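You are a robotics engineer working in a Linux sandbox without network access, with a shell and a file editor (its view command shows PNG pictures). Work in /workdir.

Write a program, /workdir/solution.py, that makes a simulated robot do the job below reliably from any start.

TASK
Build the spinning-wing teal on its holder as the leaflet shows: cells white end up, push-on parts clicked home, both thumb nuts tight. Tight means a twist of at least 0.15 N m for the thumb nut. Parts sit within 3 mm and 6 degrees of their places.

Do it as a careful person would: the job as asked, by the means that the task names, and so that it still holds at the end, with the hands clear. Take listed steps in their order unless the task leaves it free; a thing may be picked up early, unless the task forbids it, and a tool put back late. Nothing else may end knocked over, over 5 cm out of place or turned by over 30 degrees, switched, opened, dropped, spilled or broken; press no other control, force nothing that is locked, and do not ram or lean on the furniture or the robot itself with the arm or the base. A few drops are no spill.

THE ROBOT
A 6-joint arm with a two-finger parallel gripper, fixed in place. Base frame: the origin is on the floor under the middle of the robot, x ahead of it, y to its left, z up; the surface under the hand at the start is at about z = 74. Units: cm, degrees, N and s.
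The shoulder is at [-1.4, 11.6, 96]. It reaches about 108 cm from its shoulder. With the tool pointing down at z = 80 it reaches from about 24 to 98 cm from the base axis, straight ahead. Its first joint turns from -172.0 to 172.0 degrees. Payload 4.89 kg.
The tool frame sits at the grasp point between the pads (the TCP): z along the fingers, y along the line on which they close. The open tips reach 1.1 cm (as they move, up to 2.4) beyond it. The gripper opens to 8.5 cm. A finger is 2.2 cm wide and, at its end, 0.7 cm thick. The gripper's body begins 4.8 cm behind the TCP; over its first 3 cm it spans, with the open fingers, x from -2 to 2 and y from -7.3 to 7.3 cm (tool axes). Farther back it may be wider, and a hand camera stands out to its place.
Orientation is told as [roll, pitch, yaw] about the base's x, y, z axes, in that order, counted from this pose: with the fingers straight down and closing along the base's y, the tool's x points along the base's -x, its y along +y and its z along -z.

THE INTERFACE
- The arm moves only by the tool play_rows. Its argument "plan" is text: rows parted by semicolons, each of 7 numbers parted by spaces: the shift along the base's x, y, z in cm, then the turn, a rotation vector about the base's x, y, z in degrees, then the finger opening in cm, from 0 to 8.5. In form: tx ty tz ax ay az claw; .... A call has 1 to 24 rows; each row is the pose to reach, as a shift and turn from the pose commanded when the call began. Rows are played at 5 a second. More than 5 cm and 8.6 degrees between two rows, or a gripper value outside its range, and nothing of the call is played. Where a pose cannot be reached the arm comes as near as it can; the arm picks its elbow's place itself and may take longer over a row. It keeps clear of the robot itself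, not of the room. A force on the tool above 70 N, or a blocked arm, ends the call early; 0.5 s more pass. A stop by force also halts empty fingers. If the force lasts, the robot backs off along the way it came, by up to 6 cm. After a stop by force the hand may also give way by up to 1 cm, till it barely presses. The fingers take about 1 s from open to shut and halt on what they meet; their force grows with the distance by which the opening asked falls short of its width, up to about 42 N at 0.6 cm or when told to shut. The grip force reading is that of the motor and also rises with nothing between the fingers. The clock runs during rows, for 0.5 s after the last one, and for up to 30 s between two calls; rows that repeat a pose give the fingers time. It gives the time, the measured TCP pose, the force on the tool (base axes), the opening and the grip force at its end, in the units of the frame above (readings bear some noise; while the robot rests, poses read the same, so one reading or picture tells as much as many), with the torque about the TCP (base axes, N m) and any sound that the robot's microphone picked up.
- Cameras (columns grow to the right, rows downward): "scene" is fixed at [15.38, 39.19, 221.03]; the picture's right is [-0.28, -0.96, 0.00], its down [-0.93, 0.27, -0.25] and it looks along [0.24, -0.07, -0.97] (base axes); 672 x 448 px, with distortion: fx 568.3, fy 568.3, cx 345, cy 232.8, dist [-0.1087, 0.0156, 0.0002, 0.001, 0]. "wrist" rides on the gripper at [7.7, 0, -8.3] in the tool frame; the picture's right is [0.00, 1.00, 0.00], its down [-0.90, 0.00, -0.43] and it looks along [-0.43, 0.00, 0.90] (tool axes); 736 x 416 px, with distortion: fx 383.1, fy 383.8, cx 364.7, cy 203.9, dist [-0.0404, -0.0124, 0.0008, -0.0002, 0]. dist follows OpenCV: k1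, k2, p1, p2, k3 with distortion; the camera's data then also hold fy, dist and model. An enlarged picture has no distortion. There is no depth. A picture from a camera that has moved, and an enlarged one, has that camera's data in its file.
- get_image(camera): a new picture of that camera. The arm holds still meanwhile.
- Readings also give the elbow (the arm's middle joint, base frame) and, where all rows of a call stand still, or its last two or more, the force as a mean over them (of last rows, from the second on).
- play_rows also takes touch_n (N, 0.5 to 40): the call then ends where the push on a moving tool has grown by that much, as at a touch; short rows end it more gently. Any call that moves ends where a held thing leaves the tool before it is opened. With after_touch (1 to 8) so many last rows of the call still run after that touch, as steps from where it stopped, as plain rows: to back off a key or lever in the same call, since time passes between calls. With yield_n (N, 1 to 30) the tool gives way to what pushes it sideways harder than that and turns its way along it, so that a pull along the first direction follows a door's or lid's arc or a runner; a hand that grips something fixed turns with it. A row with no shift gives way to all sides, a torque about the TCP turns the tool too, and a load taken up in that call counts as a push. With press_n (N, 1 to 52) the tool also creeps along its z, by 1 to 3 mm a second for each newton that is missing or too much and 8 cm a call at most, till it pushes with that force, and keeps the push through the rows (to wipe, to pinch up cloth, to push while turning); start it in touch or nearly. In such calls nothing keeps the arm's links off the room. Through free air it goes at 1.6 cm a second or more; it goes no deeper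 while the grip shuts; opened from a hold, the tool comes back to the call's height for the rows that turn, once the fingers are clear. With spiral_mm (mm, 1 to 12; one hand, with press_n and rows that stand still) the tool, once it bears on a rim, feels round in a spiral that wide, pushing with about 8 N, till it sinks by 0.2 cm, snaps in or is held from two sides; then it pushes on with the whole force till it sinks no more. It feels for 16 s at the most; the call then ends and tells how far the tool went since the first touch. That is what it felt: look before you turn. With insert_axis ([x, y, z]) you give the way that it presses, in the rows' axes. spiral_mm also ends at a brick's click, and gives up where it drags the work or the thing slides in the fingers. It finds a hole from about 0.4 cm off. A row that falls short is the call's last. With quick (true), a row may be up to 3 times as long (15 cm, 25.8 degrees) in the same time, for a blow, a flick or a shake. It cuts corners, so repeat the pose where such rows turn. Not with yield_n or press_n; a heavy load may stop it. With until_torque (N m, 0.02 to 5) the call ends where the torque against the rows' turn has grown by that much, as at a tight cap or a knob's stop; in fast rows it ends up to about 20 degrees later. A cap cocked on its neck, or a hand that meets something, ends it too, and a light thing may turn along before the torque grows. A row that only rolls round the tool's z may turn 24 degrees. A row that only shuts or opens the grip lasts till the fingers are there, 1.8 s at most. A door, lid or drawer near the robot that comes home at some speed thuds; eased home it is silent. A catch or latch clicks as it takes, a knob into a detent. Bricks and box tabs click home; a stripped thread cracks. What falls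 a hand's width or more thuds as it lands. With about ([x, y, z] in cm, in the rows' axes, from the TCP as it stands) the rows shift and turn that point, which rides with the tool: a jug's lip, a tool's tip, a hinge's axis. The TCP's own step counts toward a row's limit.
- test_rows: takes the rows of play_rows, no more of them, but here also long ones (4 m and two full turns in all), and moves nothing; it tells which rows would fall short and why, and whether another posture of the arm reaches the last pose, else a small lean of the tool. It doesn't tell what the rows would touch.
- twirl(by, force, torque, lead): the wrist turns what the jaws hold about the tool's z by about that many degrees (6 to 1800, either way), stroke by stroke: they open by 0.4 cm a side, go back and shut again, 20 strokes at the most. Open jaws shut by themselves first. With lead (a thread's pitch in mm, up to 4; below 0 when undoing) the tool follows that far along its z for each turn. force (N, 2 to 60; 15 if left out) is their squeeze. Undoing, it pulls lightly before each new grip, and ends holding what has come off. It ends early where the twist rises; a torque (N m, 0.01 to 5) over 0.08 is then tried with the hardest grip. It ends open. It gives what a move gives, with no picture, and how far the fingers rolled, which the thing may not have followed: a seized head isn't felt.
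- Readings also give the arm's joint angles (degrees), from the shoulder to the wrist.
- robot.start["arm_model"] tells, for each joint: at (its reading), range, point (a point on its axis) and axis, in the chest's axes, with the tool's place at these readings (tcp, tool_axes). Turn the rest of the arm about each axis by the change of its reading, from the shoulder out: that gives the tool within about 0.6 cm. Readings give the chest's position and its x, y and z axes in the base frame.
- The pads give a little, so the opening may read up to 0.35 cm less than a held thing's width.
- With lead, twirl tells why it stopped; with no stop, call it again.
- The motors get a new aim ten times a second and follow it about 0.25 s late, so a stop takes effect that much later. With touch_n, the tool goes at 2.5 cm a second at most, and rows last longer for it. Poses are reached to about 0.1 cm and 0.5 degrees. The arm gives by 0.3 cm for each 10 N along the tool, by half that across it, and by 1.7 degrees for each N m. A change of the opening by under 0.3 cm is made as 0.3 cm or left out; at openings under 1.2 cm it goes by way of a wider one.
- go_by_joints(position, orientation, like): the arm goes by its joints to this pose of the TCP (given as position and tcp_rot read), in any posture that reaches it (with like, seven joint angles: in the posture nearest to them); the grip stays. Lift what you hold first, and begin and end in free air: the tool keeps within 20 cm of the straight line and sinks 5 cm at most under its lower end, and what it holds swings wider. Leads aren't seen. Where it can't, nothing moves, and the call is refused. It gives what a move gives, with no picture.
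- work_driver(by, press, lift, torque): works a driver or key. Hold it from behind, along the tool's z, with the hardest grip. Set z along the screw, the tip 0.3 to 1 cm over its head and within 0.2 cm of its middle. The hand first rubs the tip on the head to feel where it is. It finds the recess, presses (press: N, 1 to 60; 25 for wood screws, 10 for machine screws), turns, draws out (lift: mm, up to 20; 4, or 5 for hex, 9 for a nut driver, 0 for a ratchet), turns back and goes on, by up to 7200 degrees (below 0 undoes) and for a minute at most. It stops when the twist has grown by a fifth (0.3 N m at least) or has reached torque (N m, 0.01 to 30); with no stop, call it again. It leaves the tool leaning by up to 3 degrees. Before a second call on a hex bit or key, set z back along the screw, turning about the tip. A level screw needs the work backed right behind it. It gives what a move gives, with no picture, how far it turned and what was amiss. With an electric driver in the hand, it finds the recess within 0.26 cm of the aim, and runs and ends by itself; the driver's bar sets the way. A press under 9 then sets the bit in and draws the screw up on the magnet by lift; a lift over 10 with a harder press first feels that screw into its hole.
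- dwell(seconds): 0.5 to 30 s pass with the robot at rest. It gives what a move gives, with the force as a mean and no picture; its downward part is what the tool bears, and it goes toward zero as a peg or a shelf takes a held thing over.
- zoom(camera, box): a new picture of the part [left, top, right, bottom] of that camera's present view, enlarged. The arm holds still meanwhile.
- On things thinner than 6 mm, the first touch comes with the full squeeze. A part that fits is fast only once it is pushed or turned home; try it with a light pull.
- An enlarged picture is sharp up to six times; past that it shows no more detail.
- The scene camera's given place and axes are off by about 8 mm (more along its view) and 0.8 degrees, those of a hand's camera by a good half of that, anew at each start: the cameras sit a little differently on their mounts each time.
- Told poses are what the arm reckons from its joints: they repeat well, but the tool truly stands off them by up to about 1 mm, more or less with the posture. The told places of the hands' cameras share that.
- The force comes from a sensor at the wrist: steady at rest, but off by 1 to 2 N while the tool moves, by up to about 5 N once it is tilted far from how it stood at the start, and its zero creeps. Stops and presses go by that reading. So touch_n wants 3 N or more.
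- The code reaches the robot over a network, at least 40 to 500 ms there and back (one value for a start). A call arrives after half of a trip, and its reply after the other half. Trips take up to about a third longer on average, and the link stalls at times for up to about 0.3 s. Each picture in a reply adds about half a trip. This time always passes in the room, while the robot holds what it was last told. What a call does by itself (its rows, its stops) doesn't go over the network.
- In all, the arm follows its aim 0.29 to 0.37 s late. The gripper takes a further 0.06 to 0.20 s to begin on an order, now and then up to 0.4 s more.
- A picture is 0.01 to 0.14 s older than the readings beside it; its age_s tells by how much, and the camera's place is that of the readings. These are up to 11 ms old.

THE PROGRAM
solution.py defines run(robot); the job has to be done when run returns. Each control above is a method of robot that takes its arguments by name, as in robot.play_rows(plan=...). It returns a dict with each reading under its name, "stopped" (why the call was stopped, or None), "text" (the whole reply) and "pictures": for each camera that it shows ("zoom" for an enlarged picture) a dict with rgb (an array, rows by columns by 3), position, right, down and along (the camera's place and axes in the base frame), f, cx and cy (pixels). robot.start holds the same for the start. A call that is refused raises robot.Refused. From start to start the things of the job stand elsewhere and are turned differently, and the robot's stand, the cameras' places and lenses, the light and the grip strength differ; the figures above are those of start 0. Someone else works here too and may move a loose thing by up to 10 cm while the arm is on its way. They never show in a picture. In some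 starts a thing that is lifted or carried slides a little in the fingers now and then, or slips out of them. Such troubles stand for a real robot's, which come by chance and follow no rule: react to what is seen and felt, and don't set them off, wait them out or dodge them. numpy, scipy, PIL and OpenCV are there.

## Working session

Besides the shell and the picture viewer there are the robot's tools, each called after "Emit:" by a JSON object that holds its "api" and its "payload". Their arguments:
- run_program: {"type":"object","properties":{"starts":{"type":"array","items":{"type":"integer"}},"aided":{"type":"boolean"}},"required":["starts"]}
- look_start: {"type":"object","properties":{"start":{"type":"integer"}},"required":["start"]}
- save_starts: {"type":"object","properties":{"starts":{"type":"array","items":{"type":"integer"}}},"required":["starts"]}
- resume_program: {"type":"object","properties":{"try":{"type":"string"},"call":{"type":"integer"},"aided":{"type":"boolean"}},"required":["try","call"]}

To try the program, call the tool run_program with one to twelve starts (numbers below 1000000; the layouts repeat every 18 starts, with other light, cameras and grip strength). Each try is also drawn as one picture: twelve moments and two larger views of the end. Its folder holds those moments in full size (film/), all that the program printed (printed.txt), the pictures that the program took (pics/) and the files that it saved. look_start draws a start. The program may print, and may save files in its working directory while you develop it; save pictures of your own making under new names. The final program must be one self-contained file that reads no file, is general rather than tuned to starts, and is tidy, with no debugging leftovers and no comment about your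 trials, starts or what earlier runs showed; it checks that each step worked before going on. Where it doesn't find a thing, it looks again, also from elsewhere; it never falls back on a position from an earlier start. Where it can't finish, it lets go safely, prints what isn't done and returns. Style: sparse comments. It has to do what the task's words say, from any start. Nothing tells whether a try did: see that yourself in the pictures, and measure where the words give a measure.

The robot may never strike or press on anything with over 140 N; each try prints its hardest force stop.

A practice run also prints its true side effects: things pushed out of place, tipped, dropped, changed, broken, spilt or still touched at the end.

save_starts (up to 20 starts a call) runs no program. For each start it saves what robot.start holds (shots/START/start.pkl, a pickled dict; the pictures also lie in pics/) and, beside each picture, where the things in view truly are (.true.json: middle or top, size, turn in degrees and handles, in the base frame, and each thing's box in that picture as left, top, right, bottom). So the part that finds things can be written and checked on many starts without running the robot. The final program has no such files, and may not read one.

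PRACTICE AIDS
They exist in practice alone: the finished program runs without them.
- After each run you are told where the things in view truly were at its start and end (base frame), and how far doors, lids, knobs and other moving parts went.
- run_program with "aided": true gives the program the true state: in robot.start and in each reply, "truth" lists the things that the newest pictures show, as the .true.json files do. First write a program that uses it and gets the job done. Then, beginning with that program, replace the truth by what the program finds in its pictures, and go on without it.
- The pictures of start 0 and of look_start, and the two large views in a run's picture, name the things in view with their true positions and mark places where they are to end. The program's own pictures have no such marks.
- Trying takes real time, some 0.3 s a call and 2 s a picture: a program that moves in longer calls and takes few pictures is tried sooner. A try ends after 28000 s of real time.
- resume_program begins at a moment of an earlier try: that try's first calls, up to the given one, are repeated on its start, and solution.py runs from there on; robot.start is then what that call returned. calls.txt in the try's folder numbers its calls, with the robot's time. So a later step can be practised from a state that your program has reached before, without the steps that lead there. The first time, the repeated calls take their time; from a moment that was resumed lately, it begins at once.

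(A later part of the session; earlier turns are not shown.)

```bash
cd /workdir; cat dev/geo.py dev/parts.py dev/see.py
```

```text
from collections import namedtuple
from contextlib import suppress
from functools import cached_property, lru_cache
from itertools import islice

import cv2
import numpy as np
from scipy.interpolate import CubicSpline
from scipy.ndimage import maximum_filter
from scipy.spatial import ConvexHull, cKDTree
from scipy.spatial.transform import Rotation

UP = np.array([0.0, 0.0, 1.0])
TABLE = 74.0
Solid = namedtuple('Solid', 'planes points middle radius paint')


class Trouble(Exception):
    """A step did not work out."""


class Slipped(Trouble):
    """What the fingers held has left them."""


class Stopped(Trouble):
    """The arm has met something on its way."""


def unit(v):
    v = np.asarray(v, float)
    return v / np.maximum(np.linalg.norm(v, axis=-1, keepdims=True), 1e-12)


def shift(x=0.0, y=0.0, z=0.0):
    T = np.eye(4)
    T[:3, 3] = x, y, z
    return T


def turn(axis, deg):
    T = np.eye(4)
    axis = np.eye(3)['xyz'.index(axis)] if isinstance(axis, str) else unit(axis)
    T[:3, :3] = Rotation.from_rotvec(axis * deg, degrees=True).as_matrix()
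    return T


def twist(v):
    T = shift(*v[:3])
    T[:3, :3] = Rotation.from_rotvec(v[3:]).as_matrix()
    return T


def inv(T):
    return np.linalg.inv(T)


def apply(T, P):
    return np.asarray(P, float) @ T[:3, :3].T + T[:3, 3]


def rotvec(T):
    return Rotation.from_matrix(T[:3, :3]).as_rotvec(degrees=True)


def heading(v):
    return np.degrees(np.arctan2(v[1], v[0]))


def ring(x, y, z, r, n=20):
    a = 2 * np.pi * np.arange(n) / n
    return np.column_stack([x + r * np.cos(a), y + r * np.sin(a), np.full(n, float(z))])


def rect(x0, x1, y0, y1, z):
    return np.array([(x0, y0, z), (x1, y0, z), (x1, y1, z), (x0, y1, z)], float)


def mirrored(half, z):
    """A closed outline from its half on the +y side."""
    pts = list(half) + [(x, -y) for x, y in reversed(half) if y != 0]
    return np.array([(x, y, z) for x, y in pts], float)


def box(x0, x1, y0, y1, z0, z1, c=0.0):
    if c == 0:
        return np.vstack([rect(x0, x1, y0, y1, z0), rect(x0, x1, y0, y1, z1)])
    return np.vstack([box(x0, x1, y0 + c, y1 - c, z0 + c, z1 - c), box(x0 + c, x1 - c, y0, y1, z0 + c, z1 - c),
                      box(x0 + c, x1 - c, y0 + c, y1 - c, z0, z1)])


def lathe(x, y, *profile):
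    """A round solid from (z, radius) pairs."""
    return np.vstack([ring(x, y, z, r) for z, r in profile])


class Shape:
    """A part as convex solids, with the edges and colours that it shows."""

    def __init__(self):
        self.vertices, self.edges, self.solids, self.patches = np.zeros((0, 3)), [], [], []
        self.samples = {}

    def solid(self, pts, paint=None, edges=True, crease=35.0, floor=-np.inf):
        hull = ConvexHull(pts)
        planes, middle = hull.equations, (pts.min(0) + pts.max(0)) / 2
        self.solids.append(Solid(np.unique(planes.round(6), axis=0), pts, middle,
                                 np.linalg.norm(pts - middle, axis=1).max(), paint))
        base, self.vertices = len(self.vertices), np.vstack([self.vertices, pts])
        for f, others in enumerate(hull.neighbors if edges else []):
            for k, g in enumerate(others):
                bend = planes[f, :3] @ planes[g, :3]
                i, j = np.delete(hull.simplices[f], k)
                if f < g and bend < 0.9999 and max(pts[i, 2], pts[j, 2]) > floor:
                    self.edges.append((base + i, base + j, *planes[f, :3], *planes[g, :3],
                                       bend > np.cos(np.radians(crease))))
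        return self

    def line(self, pts, normal=UP, closed=True):
        base, self.vertices = len(self.vertices), np.vstack([self.vertices, pts])
        for i in range(len(pts) - (not closed)):
            self.edges.append((base + i, base + (i + 1) % len(pts), *normal, *normal, False))
        return self

    def patch(self, pts, paint, normal=UP):
        self.patches.append((pts, paint, np.array(normal)))
        return self

    @cached_property
    def middle(self):
        return (self.vertices.min(0) + self.vertices.max(0)) / 2

    @cached_property
    def paints(self):
        return sorted({s.paint for s in self.solids if s.paint} | {p[1] for p in self.patches if p[1]})

    @cached_property
    def skin(self):
        """Points along all edges of the solids."""
        out = []
        for solid in self.solids:
            faces = ConvexHull(solid.points).simplices
            out.append(solid.points)
            for a, b in solid.points[np.unique(np.sort(np.vstack([faces[:, :2], faces[:, 1:], faces[:, ::2]])), axis=0)]:
                out.append(np.linspace(a, b, int(np.linalg.norm(b - a) / max(0.35, solid.radius / 8)) + 2)[1:-1])
        P = np.vstack(out)
        return P[np.unique((P / 0.25).round(), axis=0, return_index=True)[1]]

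    @cached_property
    def dots(self):
        """For each paint: points spread over the faces that show it, with normals as long as the area they stand for."""
        faces = {paint: [] for paint in self.paints}
        for solid in (s for s in self.solids if s.paint):
            hull = ConvexHull(solid.points)
            faces[solid.paint] += zip(solid.points[hull.simplices], hull.equations[:, :3])
        for pts, paint, normal in (p for p in self.patches if p[1]):
            faces[paint] += [(np.array([pts.mean(0), a, b]), normal) for a, b in zip(pts, np.roll(pts, 1, 0))]
        rng, out = np.random.default_rng(0), {}
        for paint in faces:
            corners, normals = (np.array(k) for k in zip(*faces[paint]))
            areas = np.linalg.norm(np.cross(corners[:, 1] - corners[:, 0], corners[:, 2] - corners[:, 0]), axis=1) / 2
            n = 400 // len(faces)
            k = np.searchsorted(areas.cumsum(), (np.arange(n) + 0.5) / n * areas.sum())
            P = (rng.dirichlet([1, 1, 1], n)[:, None] @ corners[k])[:, 0]
            bare = [not self.within(p[None], 0) for p in P + 0.05 * normals[k]]
            out[paint] = P[bare], normals[k][bare] * areas.sum() / n
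        return out

    @cached_property
    def radius(self):
        return np.linalg.norm(self.vertices - self.middle, axis=1).max()

    def within(self, P, margin):
        P = P[np.linalg.norm(P - self.middle, axis=1) < self.radius + margin]
        for planes, _, middle, radius, _ in self.solids if len(P) else ():
            near = P[np.linalg.norm(P - middle, axis=1) < radius + margin]
            if ((near @ planes[:, :3].T + planes[:, 3]).max(1) < margin).any():
                return True
        return False

    def sampled(self, step):
        if step not in self.samples:
            E = np.array(self.edges, float)
            ends = E[:, :2].astype(int)
            length = np.linalg.norm(self.vertices[ends[:, 1]] - self.vertices[ends[:, 0]], axis=1)
            count = np.maximum(1, np.round(length / step)).astype(int)
            e = np.repeat(np.arange(len(E)), count)
            t = np.concatenate([(np.arange(n) + 0.5) / n for n in count])
            self.samples[step] = (ends[e], t[:, None], E[e, 2:5], E[e, 5:8], E[e, 8] > 0,
                                  np.minimum(1.0, length / count / step)[e])
        return self.samples[step]

    def hides(self, eye, P, margin=-0.02):
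        hidden = np.zeros(len(P), bool)
        sight = unit(P - eye)
        for planes, _, middle, radius, _ in self.solids:
            k = np.flatnonzero(np.linalg.norm(np.cross(sight, middle - eye), axis=1) < radius + abs(margin))
            a = P[k] @ planes[:, :3].T + planes[:, 3] - margin
            b = planes[:, :3] @ eye + planes[:, 3] - margin
            with np.errstate(divide='ignore', invalid='ignore'):
                s = a / (a - b)
            enter = np.where((a > 0) & (b <= 0), s, 0).max(1)
            leave = np.where((a <= 0) & (b > 0), s, 1).min(1)
            hidden[k] |= (enter < leave) & ~((a > 0) & (b > 0)).any(1)
        return hidden

    def visible(self, eye, step):
        """Points, directions and weights of the edges that show from eye."""
        ends, t, n1, n2, smooth, weight = self.sampled(step)
        a, b = self.vertices[ends[:, 0]], self.vertices[ends[:, 1]]
        P = a + t * (b - a)
        sight = unit(eye - P)
        f1, f2 = (sight * n1).sum(1), (sight * n2).sum(1)
        k = np.flatnonzero(np.where(smooth, f1 * f2 < 0, np.maximum(f1, f2) > 0.1))
        k = k[~self.hides(eye, P[k])]
        return P[k], unit(b - a)[k], weight[k]


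def collides(shape, pose, others, margin):
    """Whether the shape comes within margin of any of the other shapes, given with their poses."""
    for other, at in others:
        T = inv(at) @ pose
        if np.linalg.norm(apply(T, shape.middle) - other.middle) < shape.radius + other.radius + margin:
            if other.within(apply(T, shape.skin), margin) or shape.within(apply(inv(T), other.skin), margin):
                return True
    return False


def lowest(shape, pose):
    return (shape.vertices @ pose[2, :3]).min() + pose[2, 3]


class View:
    """A picture without distortion, with the pose of the tool that carried the camera."""

    def __init__(self, pic, tool, mount, blockers=()):
        self.rgb, self.f, self.centre = pic['rgb'], pic['f'], np.array([pic['cx'], pic['cy']])
        self.tool, self.mount, self.blockers = tool, mount, list(blockers)
        self.size = np.array(self.rgb.shape[1::-1])
        self.tone = cv2.GaussianBlur(np.sqrt(self.rgb.astype(np.float32) / 255 + 0.02), (0, 0), 0.9)

    @property
    def camera(self):
        return self.tool @ self.mount

    def project(self, P):
        Q = apply(inv(self.camera), P)
        return self.f * Q[..., :2] / np.maximum(Q[..., 2:], 0.5) + self.centre

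    def on_plane(self, uv, z):
        uv = np.asarray(uv, float)
        C = self.camera
        ray = np.concatenate([(uv - self.centre) / self.f, np.ones(uv.shape[:-1] + (1,))], -1) @ C[:3, :3].T
        return C[:3, 3] + ray * (z - C[2, 3]) / np.minimum(ray[..., 2:], -1e-3)

    def at(self, image, P):
        """The image's values where these points show, and 0 for those out of view."""
        uv = np.clip(np.rint(self.project(P)), -1, self.size).astype(int) + 1
        return np.pad(image, 1)[uv[..., 1], uv[..., 0]]

    def grain(self, blur):
        """Each pixel's edge direction as a complex number of twice its angle and of size 0 to 1."""
        slope = cv2.Sobel(self.tone, -1, 1, 0) + 1j * cv2.Sobel(self.tone, -1, 0, 1)
        square = (slope ** 2).sum(2)
        x, y, size = (cv2.GaussianBlur(k, (0, 0), max(blur, 0.5)) for k in (square.real, square.imag, abs(square)))
        return (x + 1j * y) / (size + 0.02 / max(blur, 1))

    def outline(self, shape, pose, step):
        """The shape's edge points in view: own frame, pixel, normal in the picture, weight, pixels per cm."""
        eye = self.camera[:3, 3]
        P, D, w = shape.visible(apply(inv(pose), eye), step)
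        W = apply(pose, P)
        uv = self.project(W)
        scale = self.f / np.linalg.norm(W - eye, axis=1)
        d = (self.project(apply(pose, P + 0.01 * D)) - uv) * 100
        ok = ((uv > 5) & (uv < self.size - 6)).all(1) & (np.linalg.norm(d, axis=1) > 0.25 * scale)
        for other, at in self.blockers:
            if other is not shape:
                ok[ok] = ~other.hides(apply(inv(at), eye), apply(inv(at), W[ok]), 0.05)
        return P[ok], uv[ok], unit(d[ok])[:, ::-1] * [1, -1], w[ok], scale[ok]

    def edges_near(self, uv, normal, reach):
        """For each point, the offset along its normal (pixels) and the strength of the likeliest edge."""
        n = int(np.ceil(reach)) + 2
        offs = np.arange(-n, n + 1, dtype=float)
        along = normal[:, ::-1] * [1, -1]
        profile = 0
        for side in (-2, 0, 2):
            xy = ((uv + side * along)[:, None] + offs[:, None] * normal[:, None]).astype(np.float32)
            profile = profile + cv2.remap(self.tone, xy[..., 0], xy[..., 1], cv2.INTER_LINEAR,
                                          borderMode=cv2.BORDER_REPLICATE) / 3
        g = np.linalg.norm(profile[:, 2:] - profile[:, :-2], axis=2)
        mid, offs = g[:, 1:-1], offs[2:-2]
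        peak = (mid >= g[:, :-2]) & (mid >= g[:, 2:])
        best = (peak * np.minimum(mid, 0.15) * np.exp(-(offs / reach) ** 2)).argmax(1)
        i = np.arange(len(uv))
        lo, top, hi = g[i, best], g[i, best + 1], g[i, best + 2]
        sub = np.clip(0.5 * (hi - lo) / np.maximum(2 * top - lo - hi, 1e-6), -0.5, 0.5)
        return offs[best] + sub, top * peak[i, best]


def hull_line(radii, z, n=64):
    """A smooth symmetric outline from radii at even angles, nose to tail."""
    a = np.linspace(0, np.pi, len(radii))
    t = np.linspace(-np.pi, np.pi, n, endpoint=False)
    r = CubicSpline(a, radii, bc_type='clamped')(abs(t))
    return np.column_stack([2.4 * r * np.cos(t), r * np.sin(t), np.full(n, float(z))])
from geo import *

HULL = (5.53, 5.76, 6.09, 5.93, 5.516, 5.5, 5.678, 5.79, 5.715)


def holder_shape():
    s = Shape().solid(box(-7.5, 7.5, -4, 4, 0, 0.35), 'olive', floor=0.2)
    s.solid(box(-4.46, 5.38, -2.11, 2.11, 3.42, 4), 'olive')
    s.solid(box(0.8, 3.2, -1.2, 1.2, 0.4, 3.4), edges=False)
    for x, y, z in rect(-6.495, 6.495, -3, 3, 0.55):
        s.line(ring(x, y, z, 0.41))
    s.solid(np.vstack([box(1.2, 2.8, -0.8, 0.8, 4, 4.67), rect(1.372, 2.628, -0.628, 0.628, 4.96)]), crease=25, floor=4.1)
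    return s.line(ring(-3, 0, 4.9, 0.255)).patch(rect(1.3, 2.7, -0.7, 0.7, 4.96), 'pale')


def belly_shape():
    s, rim = Shape(), hull_line(HULL, 3.98)
    for a, b in ((2, 16), (18, 47), (49, 63)):
        s.line(rim[a:b], closed=False)
    for g in (1, -1):
        for line in ([(5.38, 0), (5.38, 1.79), (3.59, 3.585), (2.24, 3.585), (2.24, 5.4)],
                     [(-8.59, 0), (-8.59, 1.79), (-6.8, 3.585), (0.55, 3.585), (0.55, 5.4)],
                     [(-9.02, 0), (-9.02, 1.36), (-13.1, 1.36)]):
            s.line(np.array([(x, g * y, 3.98) for x, y in line]), closed=False)
        for wall in ([(-9, 1.3), (-6.8, 3.6), (0.5, 3.6), (0.5, 5.5), (-9, 4.3)],
                     [(2.25, 3.6), (3.6, 3.6), (7, 0.2), (7, 5.2), (2.25, 5.5)],
                     [(-9, 1.4), (-9, 4.3), (-13.2, 1.4)]):
            s.solid(np.array([(x, g * y, z) for x, y in wall for z in (0.5, 3.98)]), edges=False)
        s.solid(lathe(-5.9, g * 2.5, (1.4, 0.3), (5.3, 0.3), (5.6, 0.155)), crease=50, floor=2)
    s.solid(box(5.4, 12.5, -3.5, 3.5, 0.5, 3.98), edges=False).solid(box(-9, -8.6, -2, 2, 0.5, 3.98), edges=False)
    s.solid(np.vstack([hull_line(HULL, 1.38, n=24) * [0.85, 0.85, 1], hull_line(HULL, 0, n=24) * [0.5, 0.5, 1]]), edges=False)
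    for x, foot, top in ((6.6, 4, 8.87), (-10, 3.05, 7.69)):
        s.solid(lathe(x, 0, (foot, 0.27), (top - 0.15, 0.27), (top, 0.195)), crease=30, floor=foot + 0.1)
    for x0, x1, y, z in ((-0.23, 4.57, 1.49, 2.25), (-2.77, -1.39, 1.53, 2.2)):
        s.line(rect(x0, x1, -y, y, z)).line(rect(x0 - 0.26, x1 + 0.26, -y - 0.26, y + 0.26, z))
    for x in (-4.8, -7):
        s.line(ring(x, 0, 2.98, 0.886)).line(ring(x, 0, 2.98, 1.1))
< truncated lines 345-522 >
...m.carried else np.eye(4)
                W, d, way, weight, clear, width = measure(view, item.shape, frame @ pose, reach)
                J, C = np.zeros((len(W), len(x))), view.camera
                a, b = way @ frame[:3, :3], way @ C[:3, :3]
                lever = apply(inv(frame), W) - apply(pose, item.shape.middle)
                J[:, 6 * n:6 * n + 6] = np.hstack([a, np.cross(lever, a)])
                J[:, -6:] = -np.hstack([b, np.cross(apply(inv(C), W), b)])
                trust = weight * clear * 25 / (25 + weight.sum()) / (width / 3) ** 2
                rows.append((J, d, trust, np.full(len(d), width / 2.5)))
                found, total = found + weight @ (clear * (abs(d) < 0.6 * width)), total + weight.sum()
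            scores.append(found / (total + 3))
        J, d, trust, width = (np.concatenate(c) for c in zip(*rows))
        step = np.zeros(len(x))
        for soft in (2.0, 1.4, 1.0, 1.0):
            w = trust / (1 + ((d - J @ step) / (soft * width)) ** 2) ** 2
            step = np.linalg.solve(J.T @ (w[:, None] * J) + np.diag(slack ** -2), J.T @ (w * d) - x / slack ** 2)
        x += step
        poses = [c @ twist(x[6 * n:6 * n + 6]) @ inv(c) @ i.pose for n, (i, c) in enumerate(zip(items, pivots))]
        for view in views if mount_slack else []:
            view.mount = mount @ twist(x[-6:])
    return poses, scores, views[0].mount


def fit(shape, pose, views, slack, reaches=FINE, carried=False):
    poses, scores, _ = adjust([Item(shape, pose, slack, carried)], views, reaches)
    return poses[0], scores[0]


def scan(shape, pose, view, spans, carried=False):
    """The pose, on a grid of these spans (cm, degrees) round the given one, that best meets the view's edges."""
    frame = view.tool if carried else np.eye(4)
    P, uv, normal, weight, scale = view.outline(shape, frame @ pose, 0.2)
    if len(P) < 10:
        return pose
    keep = np.random.default_rng(0).choice(len(P), 220, p=weight / weight.sum())
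    middle = apply(pose, shape.middle)
    P, normal, spans = apply(pose, P[keep]) - middle, normal[keep] @ [1, 1j], radians(spans)
    sizes = spans * np.repeat([1, np.linalg.norm(P, axis=1).mean()], 3)
    grain = max(0.02, 0.8 / np.median(scale), (np.prod(2 * sizes[sizes > 0]) / 6000) ** (1 / (sizes > 0).sum()))
    grid = np.stack(np.meshgrid(*[np.linspace(-s, s, 2 * int(k / grain + 0.5) + 1) * (k > grain / 2)
                                  for s, k in zip(spans, sizes)]), -1).reshape(-1, 6)
    moved = P @ Rotation.from_rotvec(grid[:, 3:]).as_matrix().transpose(0, 2, 1) + grid[:, None, :3] + middle
    met = view.at(view.grain(0.35 * grain * np.median(scale)), apply(frame, moved)) @ np.conj(normal) ** 2
    return shift(*middle) @ twist(grid[met.real.argmax()]) @ shift(*-middle) @ pose


def fill(canvas, uv, value):
    corners = cv2.convexHull(np.round(np.clip(uv, -4000, 4000) * 8).astype(np.int32))
    cv2.fillConvexPoly(canvas, corners, value, shift=3)


def likelier(shape, pose, other, view):
    """Near 1 if the corners of an orange part's outline are cut as at pose, and near -1 if as at the other pose."""
    ways = ring(0, 0, 0, 1, 120)[:, :2]
    A, B = (view.project(apply(T, shape.vertices)) for T in (pose, other))
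    mask, rim = np.zeros(view.rgb.shape[:2], np.uint8), np.ones((15, 15), np.uint8)
    fill(mask, A, 1)
    warm, inner, outer = view.tone[..., 0] / view.tone[..., 2], cv2.erode(mask, rim) > 0, cv2.dilate(mask, rim) > 0
    if not inner.any():
        return 0.0
    level = (np.percentile(warm[inner], 10) + np.median(warm[outer & (mask == 0)])) / 2
    seen, a, b = ((P @ ways.T).max(0, initial=-1e4) for P in (np.argwhere(outer & (warm > level))[:, ::-1], A, B))
    corner = A[(A @ ways.T).argmax(0)] - A.mean(0)
    terms = np.column_stack([(a - b) / 2, np.ones(len(a)), ways, ways * corner[:, :1], ways * corner[:, 1:]])
    return np.linalg.lstsq(terms, seen - (a + b) / 2, rcond=None)[0][0]


class Colours:
    """Where each colour shows in a wide view, less what the hand and known things cover."""

    def __init__(self, view, middle):
        self.view, self.free, self.maps = view, np.ones(view.rgb.shape[:2], np.float32), {}
        self.cover(*view.blockers[0], 5)
        x = np.log(cv2.GaussianBlur(view.rgb.astype(np.float32), (0, 0), 0.8) + 12)
        x = np.dstack([x.mean(2), x[..., 0] - x[..., 1], x[..., 2] - x[..., 1]])
        v, u = (k.ravel() for k in np.mgrid[2:view.size[1]:6, 2:view.size[0]:6])
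        away = np.linalg.norm((view.on_plane(np.column_stack([u, v]), TABLE)[:, :2] - middle) / [1, 2.4], axis=1)
        away[self.free[v, u] == 0] = np.inf
        table = x[v, u][away <= max(19.0, np.percentile(away, 15))]
        table = table[table[:, 0] > np.median(table[:, 0]) - 0.2]
        self.logs = x - np.median(table, axis=0)

    def __getitem__(self, paint):
        if paint not in self.maps:
            low, high = np.array(COLOURS[paint], np.float32).T
            outside = np.maximum(low - self.logs, self.logs - high) / np.float32([0.15, 0.03, 0.03])
            self.maps[paint] = np.clip(1 - outside, 0, 1).prod(2) * self.free
        return self.maps[paint]

    def cover(self, shape, pose, margin=1, paints=None):
        mask = np.zeros(self.free.shape, np.uint8)
        for solid in (s for s in shape.solids if paints is None or s.paint in paints):
            fill(mask, self.view.project(apply(pose, solid.points)), 1)
        self.free[cv2.dilate(mask, np.ones((2 * margin + 1,) * 2, np.uint8)) > 0] = 0
        self.maps = {paint: shows * self.free for paint, shows in self.maps.items()}

    def scale(self, p):
        return self.view.f / np.linalg.norm(p - self.view.camera[:3, 3])

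    def patches(self, paint, radius):
        """How much a patch of this paint and about this radius (pixels) stands out at each pixel."""
        return cv2.GaussianBlur(self[paint], (0, 0), 0.6 * radius) - 0.8 * cv2.blur(self[paint], (int(4 * radius),) * 2)

    def spots(self, paint, radius, count):
        """The pixels where a patch of this paint and about this radius (cm) stands out most."""
        r = radius * self.scale(self.view.on_plane(self.view.centre, TABLE))
        level = self.patches(paint, r)
        v, u = np.nonzero((level == cv2.dilate(level, np.ones((int(2 * r) + 1,) * 2, np.uint8))) & (level > 0.12))
        return np.column_stack([u, v])[np.argsort(-level[v, u])[:count]]

    def odds(self, paint, radius):
        """The log odds at each pixel that it shows a thing of this paint and radius (pixels), not its surroundings."""
        usual = np.clip(cv2.blur(self[paint], (int(5 * radius),) * 2), 0.1, 0.8)
        return (self[paint] * np.log(0.8 / usual) + (1 - self[paint]) * np.log(0.2 / (1 - usual))) * self.free

    def match(self, shape, pose, reach):
        """Slides the shape's painted likeness over the view; the best score, and the pose that gives it."""
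        view, eye = self.view, apply(inv(pose), self.view.camera[:3, 3])
        layers = [(s.points, s.paint) for s in sorted(shape.solids, key=lambda s: -np.linalg.norm(s.middle - eye))]
        layers += [(pts, paint) for pts, paint, normal in shape.patches if (eye - pts[0]) @ normal > 0]
        layers = [(view.project(apply(pose, pts)), paint) for pts, paint in layers]
        painted = np.vstack([uv for uv, paint in layers if paint])
        middle = apply(pose, shape.middle)
        scale = self.scale(middle)
        rim, reach = int(0.5 * scale) + 2, int(reach * scale) + 1
        low, high = np.floor(painted.min(0)).astype(int) - rim, np.ceil(painted.max(0)).astype(int) + rim
        if (high - low).max() > 1200:
            return 0.0, pose
        names, labels = [None] + shape.paints, np.zeros((high - low)[::-1], np.uint8)
        for uv, paint in layers:
            fill(labels, uv - low, names.index(paint) + 1)
        around = (cv2.dilate(np.uint8(labels > 1), np.ones((2 * rim - 1,) * 2, np.uint8)) > 0) & (labels == 0)

        def mean(image, mask):
            window = cv2.warpAffine(image, np.float32([[1, 0, reach - low[0]], [0, 1, reach - low[1]]]),
                                    tuple(int(k) for k in high - low + 2 * reach), flags=cv2.INTER_NEAREST)
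            return cv2.matchTemplate(window, np.float32(mask), cv2.TM_CCORR) / max(mask.sum(), 1)

        areas = np.array([(labels == k + 2).sum() for k in range(len(shape.paints))])
        level = sum(w * mean(self[paint], labels == k + 2)
                    for k, (paint, w) in enumerate(zip(shape.paints, areas ** 0.5 / max(1, (areas ** 0.5).sum()))))
        level = level - 0.6 * mean(self[shape.paints[areas.argmax()]], around)
        _, score, _, at = cv2.minMaxLoc(level)
        return score, shift(*view.on_plane(view.project(middle) + at - reach, middle[2]) - middle) @ pose


def resting(shape, attitude, x=0.0, y=0.0):
    """The pose of the shape on the table, turned and lifted by attitude, with its middle over x, y."""
    middle, low = apply(attitude, shape.middle), (shape.vertices @ attitude[2, :3]).min()
    return shift(x - middle[0], y - middle[1], TABLE - low) @ attitude


def spun(shape, pose, yaw):
    about = shift(*apply(pose, shape.middle))
    return about @ turn('z', yaw) @ inv(about) @ pose


def candidates(kind, colours, rests):
    """Likely poses of this kind of part in one view, with their scores."""
    shape, out = kind.shape, []
    for paint, uv in [(paint, uv) for paint in kind.marks for uv in colours.spots(paint, kind.spot, 5)]:
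        marks = [s.middle for s in shape.solids if s.paint == paint] + [p[0].mean(0) for p in shape.patches if p[1] == paint]
        for rest in rests:
            tried = []
            for yaw in [0] if kind.round and abs(rest[2, 2]) > 0.9 else range(0, 360, 15):
                pose = resting(shape, turn('z', yaw) @ rest)
                mark = apply(pose, np.mean(marks, axis=0))
                pose = shift(*colours.view.on_plane(uv, mark[2]) - mark) @ pose
                tried.append(colours.match(shape, pose, 0.7 * kind.spot + 0.6))
            out.append(max(tried, key=first))
    return [t for t in out if t[0] > 0.3]


def search(kind, colours, rests, together=False):
    """A score from 0 to 1 for the best pose of this kind of part in one view or all together, and that pose."""
    shape, best = kind.shape, (0.0, None)
    found = sorted(((*t, c) for c in colours for t in candidates(kind, c, rests)), key=first, reverse=True)
    for rough, start, c in found[:4 + 2 * len(rests)]:
        for end in (0, 180) if rough > 0.8 * best[0] else ():
            score, pose = c.match(shape, spun(shape, start, end), 1.5)
            if score > 0.75 * rough:
                span = 0.3 * kind.spot + 0.3
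                pose = scan(shape, pose, c.view, (span, span, 0, 0, 0, 14))
                judges = colours if together else [c]
                pose, edges = fit(shape, pose, [j.view for j in judges], kind.slack, ROUGH[2 - together:])
                score = max(0.0, np.mean([j.match(shape, pose, 0.1)[0] for j in judges]))
                best = max(best, (score ** 0.35 * edges ** 0.65, pose), key=first)
    return best


def peaks(kind, colours, near, reach):
    """The paints and points, on the table or above it, at which the views agree on one of this kind's marks."""
    across, out = np.linspace(-reach, reach, 61), []
    grid = np.stack(np.meshgrid(near[0] + across, near[1] + across, TABLE + np.arange(0.5, 14, 0.5)), -1)
    for paint in kind.marks:
        level = sum(c.view.at(c.patches(paint, kind.spot * c.scale(near)), grid) for c in colours)
        top = (level == maximum_filter(level, (int(60 / reach) + 1,) * 2 + (7,))) & (level > 0.2)
        out += [(paint, p) for p in grid[top][np.argsort(-level[top])[:4]]]
    return out


def tumbled(kind, colours, near, reach):
    """As search, for a part within reach of a point that may lie at any height and in any attitude."""
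    shape, rng, best = kind.shape, np.random.default_rng(0), (0.0, None)
    odds = [(c.view, paint, c.odds(paint, shape.radius * c.scale(near))) for c in colours for paint in shape.paints]

    def likeness(R, t):
        total = 0
        for view, paint, image in odds:
            P, N = (shape.dots[paint][0] - shape.middle) @ R.swapaxes(-1, -2) + t[..., None, :], shape.dots[paint][1]
            facing = (unit(view.camera[:3, 3] - t)[..., None, :] @ R)[..., 0, :] @ N.T
            total = total + (np.maximum(facing, 0) * view.at(image, P)).sum(-1)
        return total - 1e3 * (t[..., 2] + (R[..., 2, :] @ (shape.skin[::8] - shape.middle).T).min(-1) < TABLE - 0.6)

    found = []
    for paint, point in peaks(kind, colours, near, reach):
        R = Rotation.random(1200, rng).as_matrix()
        t = point - (R @ (rng.choice(shape.dots[paint][0], 1200) - shape.middle)[..., None])[..., 0]
        keep = np.argsort(-likeness(R, t))[:24]
        R, t, rows = R[keep], t[keep], np.arange(24)
        for spread in np.geomspace(0.4, 0.05, 14):
            steps = spread * rng.normal(size=(24, 16, 6)) * np.linspace(0, 1, 16)[:, None]
            R = Rotation.from_rotvec(steps[..., 3:].reshape(-1, 3)).as_matrix().reshape(24, 16, 3, 3) @ R[:, None]
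            t = t[:, None] + steps[..., :3] * kind.spot
            level = likeness(R, t)
            R, t = R[rows, level.argmax(1)], t[rows, level.argmax(1)]
        found += zip(level.max(1), R, t)
    tried = []
    for level, R, t in sorted(found, key=first, reverse=True):
        pose = shift(*t - R @ shape.middle)
        pose[:3, :3] = R
        if level > 0 and len(tried) < 10 and not any(kind.same(pose, other) for other in tried):
            tried.append(pose)
            pose, edges = fit(shape, pose, [c.view for c in colours], (1, 1, 1, 15, 15, 15), ROUGH[1:] + FINE[2:])
            score = max(0.0, np.mean([c.match(shape, pose, 0.1)[0] for c in colours]))
            note('try', level, score, edges, pose)  # dbg
            best = max(best, (score ** 0.35 * edges ** 0.65, pose), key=first)
    return best


def find_leaflet(colours, holder):
    """The pose of the leaflet's foot, where paper meets table somewhere behind the holder."""
    sheet = [(0.36 * z, y, z) for y in np.linspace(-20.5, 20.5, 22) for z in (0.3, 0.9)]
    sheet += [(0.36 * z, y, z) for y in (-20.5, 20.5) for z in range(2, 8)]
    beside = [(x, y, 0) for y in np.linspace(-20.5, 20.5, 22) for x in (-0.5, -1.1)]
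    beside += [(0.36 * z, y, z) for y in (-23, 23) for z in range(2, 8)]
    grid = np.stack(np.meshgrid(np.arange(10, 32, 0.5), np.arange(-20, 20, 1.0), 0), -1).reshape(-1, 3) + holder[:3, 3]
    best = (0.0, None)
    for yaw in range(-16, 17, 2):
        P = apply(turn('z', yaw), sheet + beside) + grid[:, None]
        shows = sum(c.view.at(c['paper'] - 0.5 * c.free, P) for c in colours)
        level = np.clip(shows, -0.5, 0.5) @ np.repeat([1, -1], len(sheet)) / len(sheet)
        best = max(best, (level.max(), shift(*grid[level.argmax()]) @ turn('z', yaw)), key=first)
    return best
```

```bash
cd /workdir; sed -n 36,160p dev/parts.py; sed -n 1,70p dev/see.py
```

```text
    for x in (-4.8, -7):
        s.line(ring(x, 0, 2.98, 0.886)).line(ring(x, 0, 2.98, 1.1))
    cavity = mirrored([(5.38, 1.79), (3.59, 3.585), (-6.8, 3.585), (-8.59, 1.79)], 3.98)
    return s.patch(rim, 'pale').patch(cavity, 'dark').patch(rect(-13.2, -9, -1.36, 1.36, 3.98), None)


def back_shape():
    rim = hull_line(HULL, 0)[:31:-1]
    height = CubicSpline([-13.7, -12, -9, -5, 0, 5, 9, 12, 13.3], [0.8, 2.83, 4.18, 4.81, 4.96, 4.77, 4.05, 2.69, 1.02])

    def arc(x, top):
        h = float(height(x))
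        a = np.linspace(0, np.arcsin(min(1, top / h) ** 1.2), 9)
        y, z = np.interp(x, rim[:, 0], rim[:, 1]) * np.cos(a) ** (1 / 1.2), h * np.sin(a) ** (1 / 1.2)
        return np.column_stack([np.full(18, x), np.r_[y, -y[::-1]], np.r_[z, z[::-1]]])

    s = Shape()
    for xs, top in (((-13.5, -13, -12.3, -11.3, -10, -8.5), 2.4), ((-8.5, -7, -5, -2.5, 0, 2.5, 5), 9),
                    ((5, 6.8, 8.5), 3.59), ((8.5, 10, 11.3, 12.3, 12.9), 1.78)):
        s.solid(np.vstack([arc(x, top) for x in xs]), 'brown', crease=40)
    for x in (5.98, 6.8):
        band = arc(x, 3.59)
        s.line(band[:9], unit((0, 1, 0.6)), closed=False).line(band[9:], unit((0, -1, 0.6)), closed=False)
    s.line(ring(6.6, 0, 3.59, 0.35)).line(ring(-10, 0, 2.4, 0.35))
    s.solid(np.vstack([box(9.9, 10.88, -0.49, 0.49, 1.8, 3.02), rect(9.98, 10.8, -0.41, 0.41, 3.14)]), crease=25, floor=1.9)
    ends, middle = [(3.16, 0.84), (-5.11, 0.76)], [(2.4, 1.11), (-3.14, 1.11)]
    return s.solid(np.vstack([mirrored(ends + middle, 4.3), mirrored(ends, 4.62), mirrored(middle, 6.2)]),
                   'brown', crease=25, floor=4.4)


def motor_shape():
    s = Shape().solid(box(-1.49, 3.1, -1.39, 1.39, 0, 1.3), 'dark').solid(box(-1.4, 1.4, -1.4, 1.4, 1.3, 4.4, 0.2), 'red')
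    s.solid(lathe(2.25, 0, (1.3, 0.81), (3.86, 0.81), (3.98, 0.7)), floor=1.4).patch(ring(2.25, 0, 3.98, 0.7), 'pale')
    for g in (1, -1):
        axle = shift(0, 0, 2.61) @ turn('x', -90 * g)
        s.solid(apply(axle, lathe(0, 0, (1.4, 0.395), (4.31, 0.395))))
        s.solid(apply(axle, lathe(0, 0, (4.31, 0.686), (6.19, 0.686))), 'yellow')
        s.line(apply(axle, ring(0, 0, 6.19, 0.294)), (0, g, 0))
    return s


def receiver_shape():
    foot = mirrored([(0.49, 1.24), (0.44, 1.29), (-0.44, 1.29), (-0.49, 1.24)], 0)
    return Shape().solid(np.vstack([foot, box(-0.6, 0.6, -1.4, 1.4, 0.17, 4.6, 0.05)[:16], rect(-0.55, 0.55, -1.35, 1.35, 4.6)]),
                         'orange')


def cell_shape():
    s = Shape().solid(lathe(0, 0, (0, 0.81), (2.42, 0.81)), 'blue').solid(lathe(0, 0, (2.42, 0.828), (3.28, 0.828)), 'white')
    return s.solid(lathe(0, 0, (3.28, 0.3), (3.43, 0.3)), 'white', floor=3.3)


def bridge_shape():
    half = [(1.8, 1.2), (0.7, 3.095), (-0.7, 3.095), (-1.8, 1.2)]
    s = Shape().solid(np.vstack([mirrored(half, 0), mirrored(half, 1.11)]), 'yellow', crease=20)
    for y in (2.5, -2.5):
        s.line(ring(0, y, 1.11, 0.336)).line(ring(0, y, 0, 0.336), -UP)
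    return s


def tail_shape():
    half = [(0.9, 1.305), (-4.42, 1.305), (-5.41, 0.87), (-5.8, 0.3)]
    s = Shape().solid(np.vstack([mirrored(half, 0), mirrored(half, 0.9)]), 'dark')
    return s.line(ring(0, 0, 0.9, 0.348)).line(ring(0, 0, 0, 0.348), -UP)


def nut_shape():
    s = Shape().solid(lathe(0, 0, (0.41, 1.21), (1.51, 1.21)), 'black').solid(lathe(0, 0, (0, 0.7), (0.41, 0.7)), 'black')
    return s.line(ring(0, 0, 1.51, 0.33)).line(ring(0, 0, 0, 0.33), -UP)


def head_shape():
    ball = lathe(0, 0, *[(np.sin(a), np.cos(a)) for a in np.radians(np.linspace(-82, 82, 14))])[:, [0, 2, 1]]
    s = Shape().solid(ball * [2.6, 1.73, 1.89] + [0.87, 0, 3.39], 'rust')
    s.solid(np.vstack([ring(0, 0, 0, 1.595, 24), ring(0.35, 0, 3, 1.43, 24)]), 'rust')
    s.solid(np.array([(x, g * y, z) for x, y, top in ((2.8, 0.71, 3.68), (5.52, 0.64, 2.8), (6.03, 0.55, 2.65))
                      for g in (1, -1) for z in (2.33, top)]), 'dark')
    for g in (1, -1):
        s.solid(ball[::3] * 0.28 + [1.77, g * 1.43, 3.9], crease=60)
    return s.line(rect(-0.55, 0.55, -0.55, 0.55, 0), -UP)


def wing_shape():
    s = Shape().solid(box(-4, 0, -0.8, 0.8, -0.8, 0.7, 0.2), 'black')
    s.solid(apply(turn('y', 90), lathe(0, 0, (0, 0.255), (1.2, 0.255), (1.5, 0.12))))
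    half = [(-2.62, 1.19), (-5.5, 3.4), (-11, 3.8), (-15.5, 2.39), (-17.17, 0)]
    s.solid(np.vstack([mirrored(half, 0.11), mirrored(half, -0.13)]), 'brown')
    green = rect(-10.51, -6, -1.41, 1.41, 0.17)
    return s.line(green).patch(green, 'green')


def leaflet_shape():
    return Shape().solid(np.vstack([rect(-0.7, 20, -22, 22, 0), rect(8.7, 10.6, -22, 22, 27)]))


def tip_reach(gap):
    """How far the finger tips stand beyond the TCP at this opening."""
    return np.sqrt(5.715 ** 2 - (gap / 2 - 0.6) ** 2) - 3.295


@lru_cache(maxsize=64)
def hand_shape(gap):
    s, tip, inner = Shape(), tip_reach(gap) + 0.04, gap / 2 + 0.012
    side = [(1.095, tip - 3.74)] + [(0.61 + 0.485 * np.cos(a), tip - 0.485 + 0.485 * np.sin(a))
                                    for a in np.linspace(0, np.pi / 2, 5)]
    for g in (1, -1):
        s.solid(np.array([(m * x, g * (inner + t), z) for x, z in side for m in (1, -1) for t in (0, 0.66)]))
        s.solid(box(-0.7, 0.7, g * (inner + 0.6), g * (inner + 1.55), tip - 4, tip - 0.7), edges=False)
        s.solid(np.vstack([rect(-1.4, 1.4, g * inner, g * (inner + 2), tip - 3.7),
                           rect(-1.4, 1.4, g * (inner + 2), g * (inner + 3.6), tip - 4.6),
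                           rect(-2, 2, g * 0.6, g * 7.3, -7.5)]), edges=False)
    return s


def body_shape():
    """The gripper behind its fingers, the camera and the wrist."""
    s = Shape().solid(box(-2, 2, -7.3, 7.3, -9.5, -4.8)).solid(lathe(0, 0, (-7.5, 3.9), (-15, 4.2), (-30, 5.5)))
    side = [(6.5, -8.8), (8.9, -7.6), (10, -10), (7.7, -11.2), (3, -15), (3, -13)]
    return s.solid(np.array([(x, y, z) for x, z in side for y in (-4.7, 4.7)]))
from parts import *
note = lambda *a: None  # dbg

# Ranges of lightness, red to green and blue to green, as log ratios to the table's own colour.
COLOURS = {
    'table': ((-0.5, 0.15), (-0.04, 0.04), (-0.09, 0.03)),
    'pale': ((-0.4, 0.8), (-0.16, 0.07), (0.06, 0.3)),
    'paper': ((-0.9, 0.4), (-0.06, 0.09), (0.045, 0.25)),
    'white': ((-0.2, 0.9), (-0.18, 0.06), (0.055, 0.36)),
    'blue': ((-2.4, -0.4), (-1.2, -0.12), (0.28, 1.2)),
    'black': ((-2.8, -0.75), (-0.1, 0.12), (-0.3, 0.26)),
    'dark': ((-2.8, -0.55), (-0.1, 0.18), (-0.45, 0.26)),
    'brown': ((-1.5, -0.35), (0.01, 0.17), (-0.3, 0.1)),
    'rust': ((-1.7, -0.55), (0.38, 0.8), (-0.95, -0.12)),
    'red': ((-1.1, -0.05), (0.6, 1.4), (-0.6, 0.2)),
    'orange': ((-0.9, 0.1), (0.3, 0.66), (-1.5, -0.18)),
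    'yellow': ((-1.1, 0.2), (0.0, 0.26), (-1.8, -0.38)),
    'green': ((-0.8, 0.0), (-1.2, -0.33), (-0.35, 0.05)),
    'olive': ((-1.9, -0.35), (-0.36, -0.09), (-0.6, 0.02)),
}
ROUGH, FINE = (0.7, 0.45, 0.3, 0.2, 0.12), (0.2, 0.12, 0.08, 0.05, 0.05)
Item = namedtuple('Item', 'shape pose slack carried', defaults=[False])


def first(pair):
    return pair[0]


def radians(slack):
    return np.r_[slack[:3], np.radians(slack[3:])]


def measure(view, shape, pose, reach):
    """Edge points, how far (cm) the picture's edges lie from them, the way that tells, and how clear they are."""
    step = np.clip(0.8 * reach, 0.1, 0.3) * (1.6 if np.ptp(shape.vertices, axis=0).max() > 12 else 1)
    P, uv, normal, weight, scale = view.outline(shape, pose, step)
    if len(P) == 0:
        return P, weight, P, weight, weight, reach
    reach = max(reach, 1.8 / np.median(scale))
    offset, strength = view.edges_near(uv, normal, reach * np.median(scale))
    W, C = apply(pose, P), view.camera
    depth = (W - C[:3, 3]) @ C[:3, 2]
    way = np.column_stack([normal, -((uv - view.centre) * normal).sum(1) / view.f]) @ C[:3, :3].T
    return W, offset * depth / view.f, way, weight, np.clip((strength - 0.012) / 0.04, 0, 1), reach


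def adjust(items, views, reaches, mount_slack=None):
    """Moves the items, and the camera's mount if it has slack, till their edges lie on those in the views.

    A slack tells how far a pose may be off, in cm and degrees, in base axes or, for carried items, tool axes.
    Returns the poses, the share of each item's edges that was found, and the mount."""
    slack = np.concatenate([radians(i.slack) for i in items] + [radians(mount_slack or [1e-4] * 6)])
    pivots = [shift(*apply(i.pose, i.shape.middle)) for i in items]
    x, mount = np.zeros(len(slack)), views[0].mount
    poses, scores = [i.pose for i in items], []
    for reach in reaches:
        rows, scores = [], []
        for n, (item, pose) in enumerate(zip(items, poses)):
            found = total = 0.0
            for view in views:
                frame = view.tool if item.carried else np.eye(4)
                W, d, way, weight, clear, width = measure(view, item.shape, frame @ pose, reach)
                J, C = np.zeros((len(W), len(x))), view.camera
                a, b = way @ frame[:3, :3], way @ C[:3, :3]
                lever = apply(inv(frame), W) - apply(pose, item.shape.middle)
                J[:, 6 * n:6 * n + 6] = np.hstack([a, np.cross(lever, a)])
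                J[:, -6:] = -np.hstack([b, np.cross(apply(inv(C), W), b)])
                trust = weight * clear * 25 / (25 + weight.sum()) / (width / 3) ** 2
                rows.append((J, d, trust, np.full(len(d), width / 2.5)))
                found, total = found + weight @ (clear * (abs(d) < 0.6 * width)), total + weight.sum()
```

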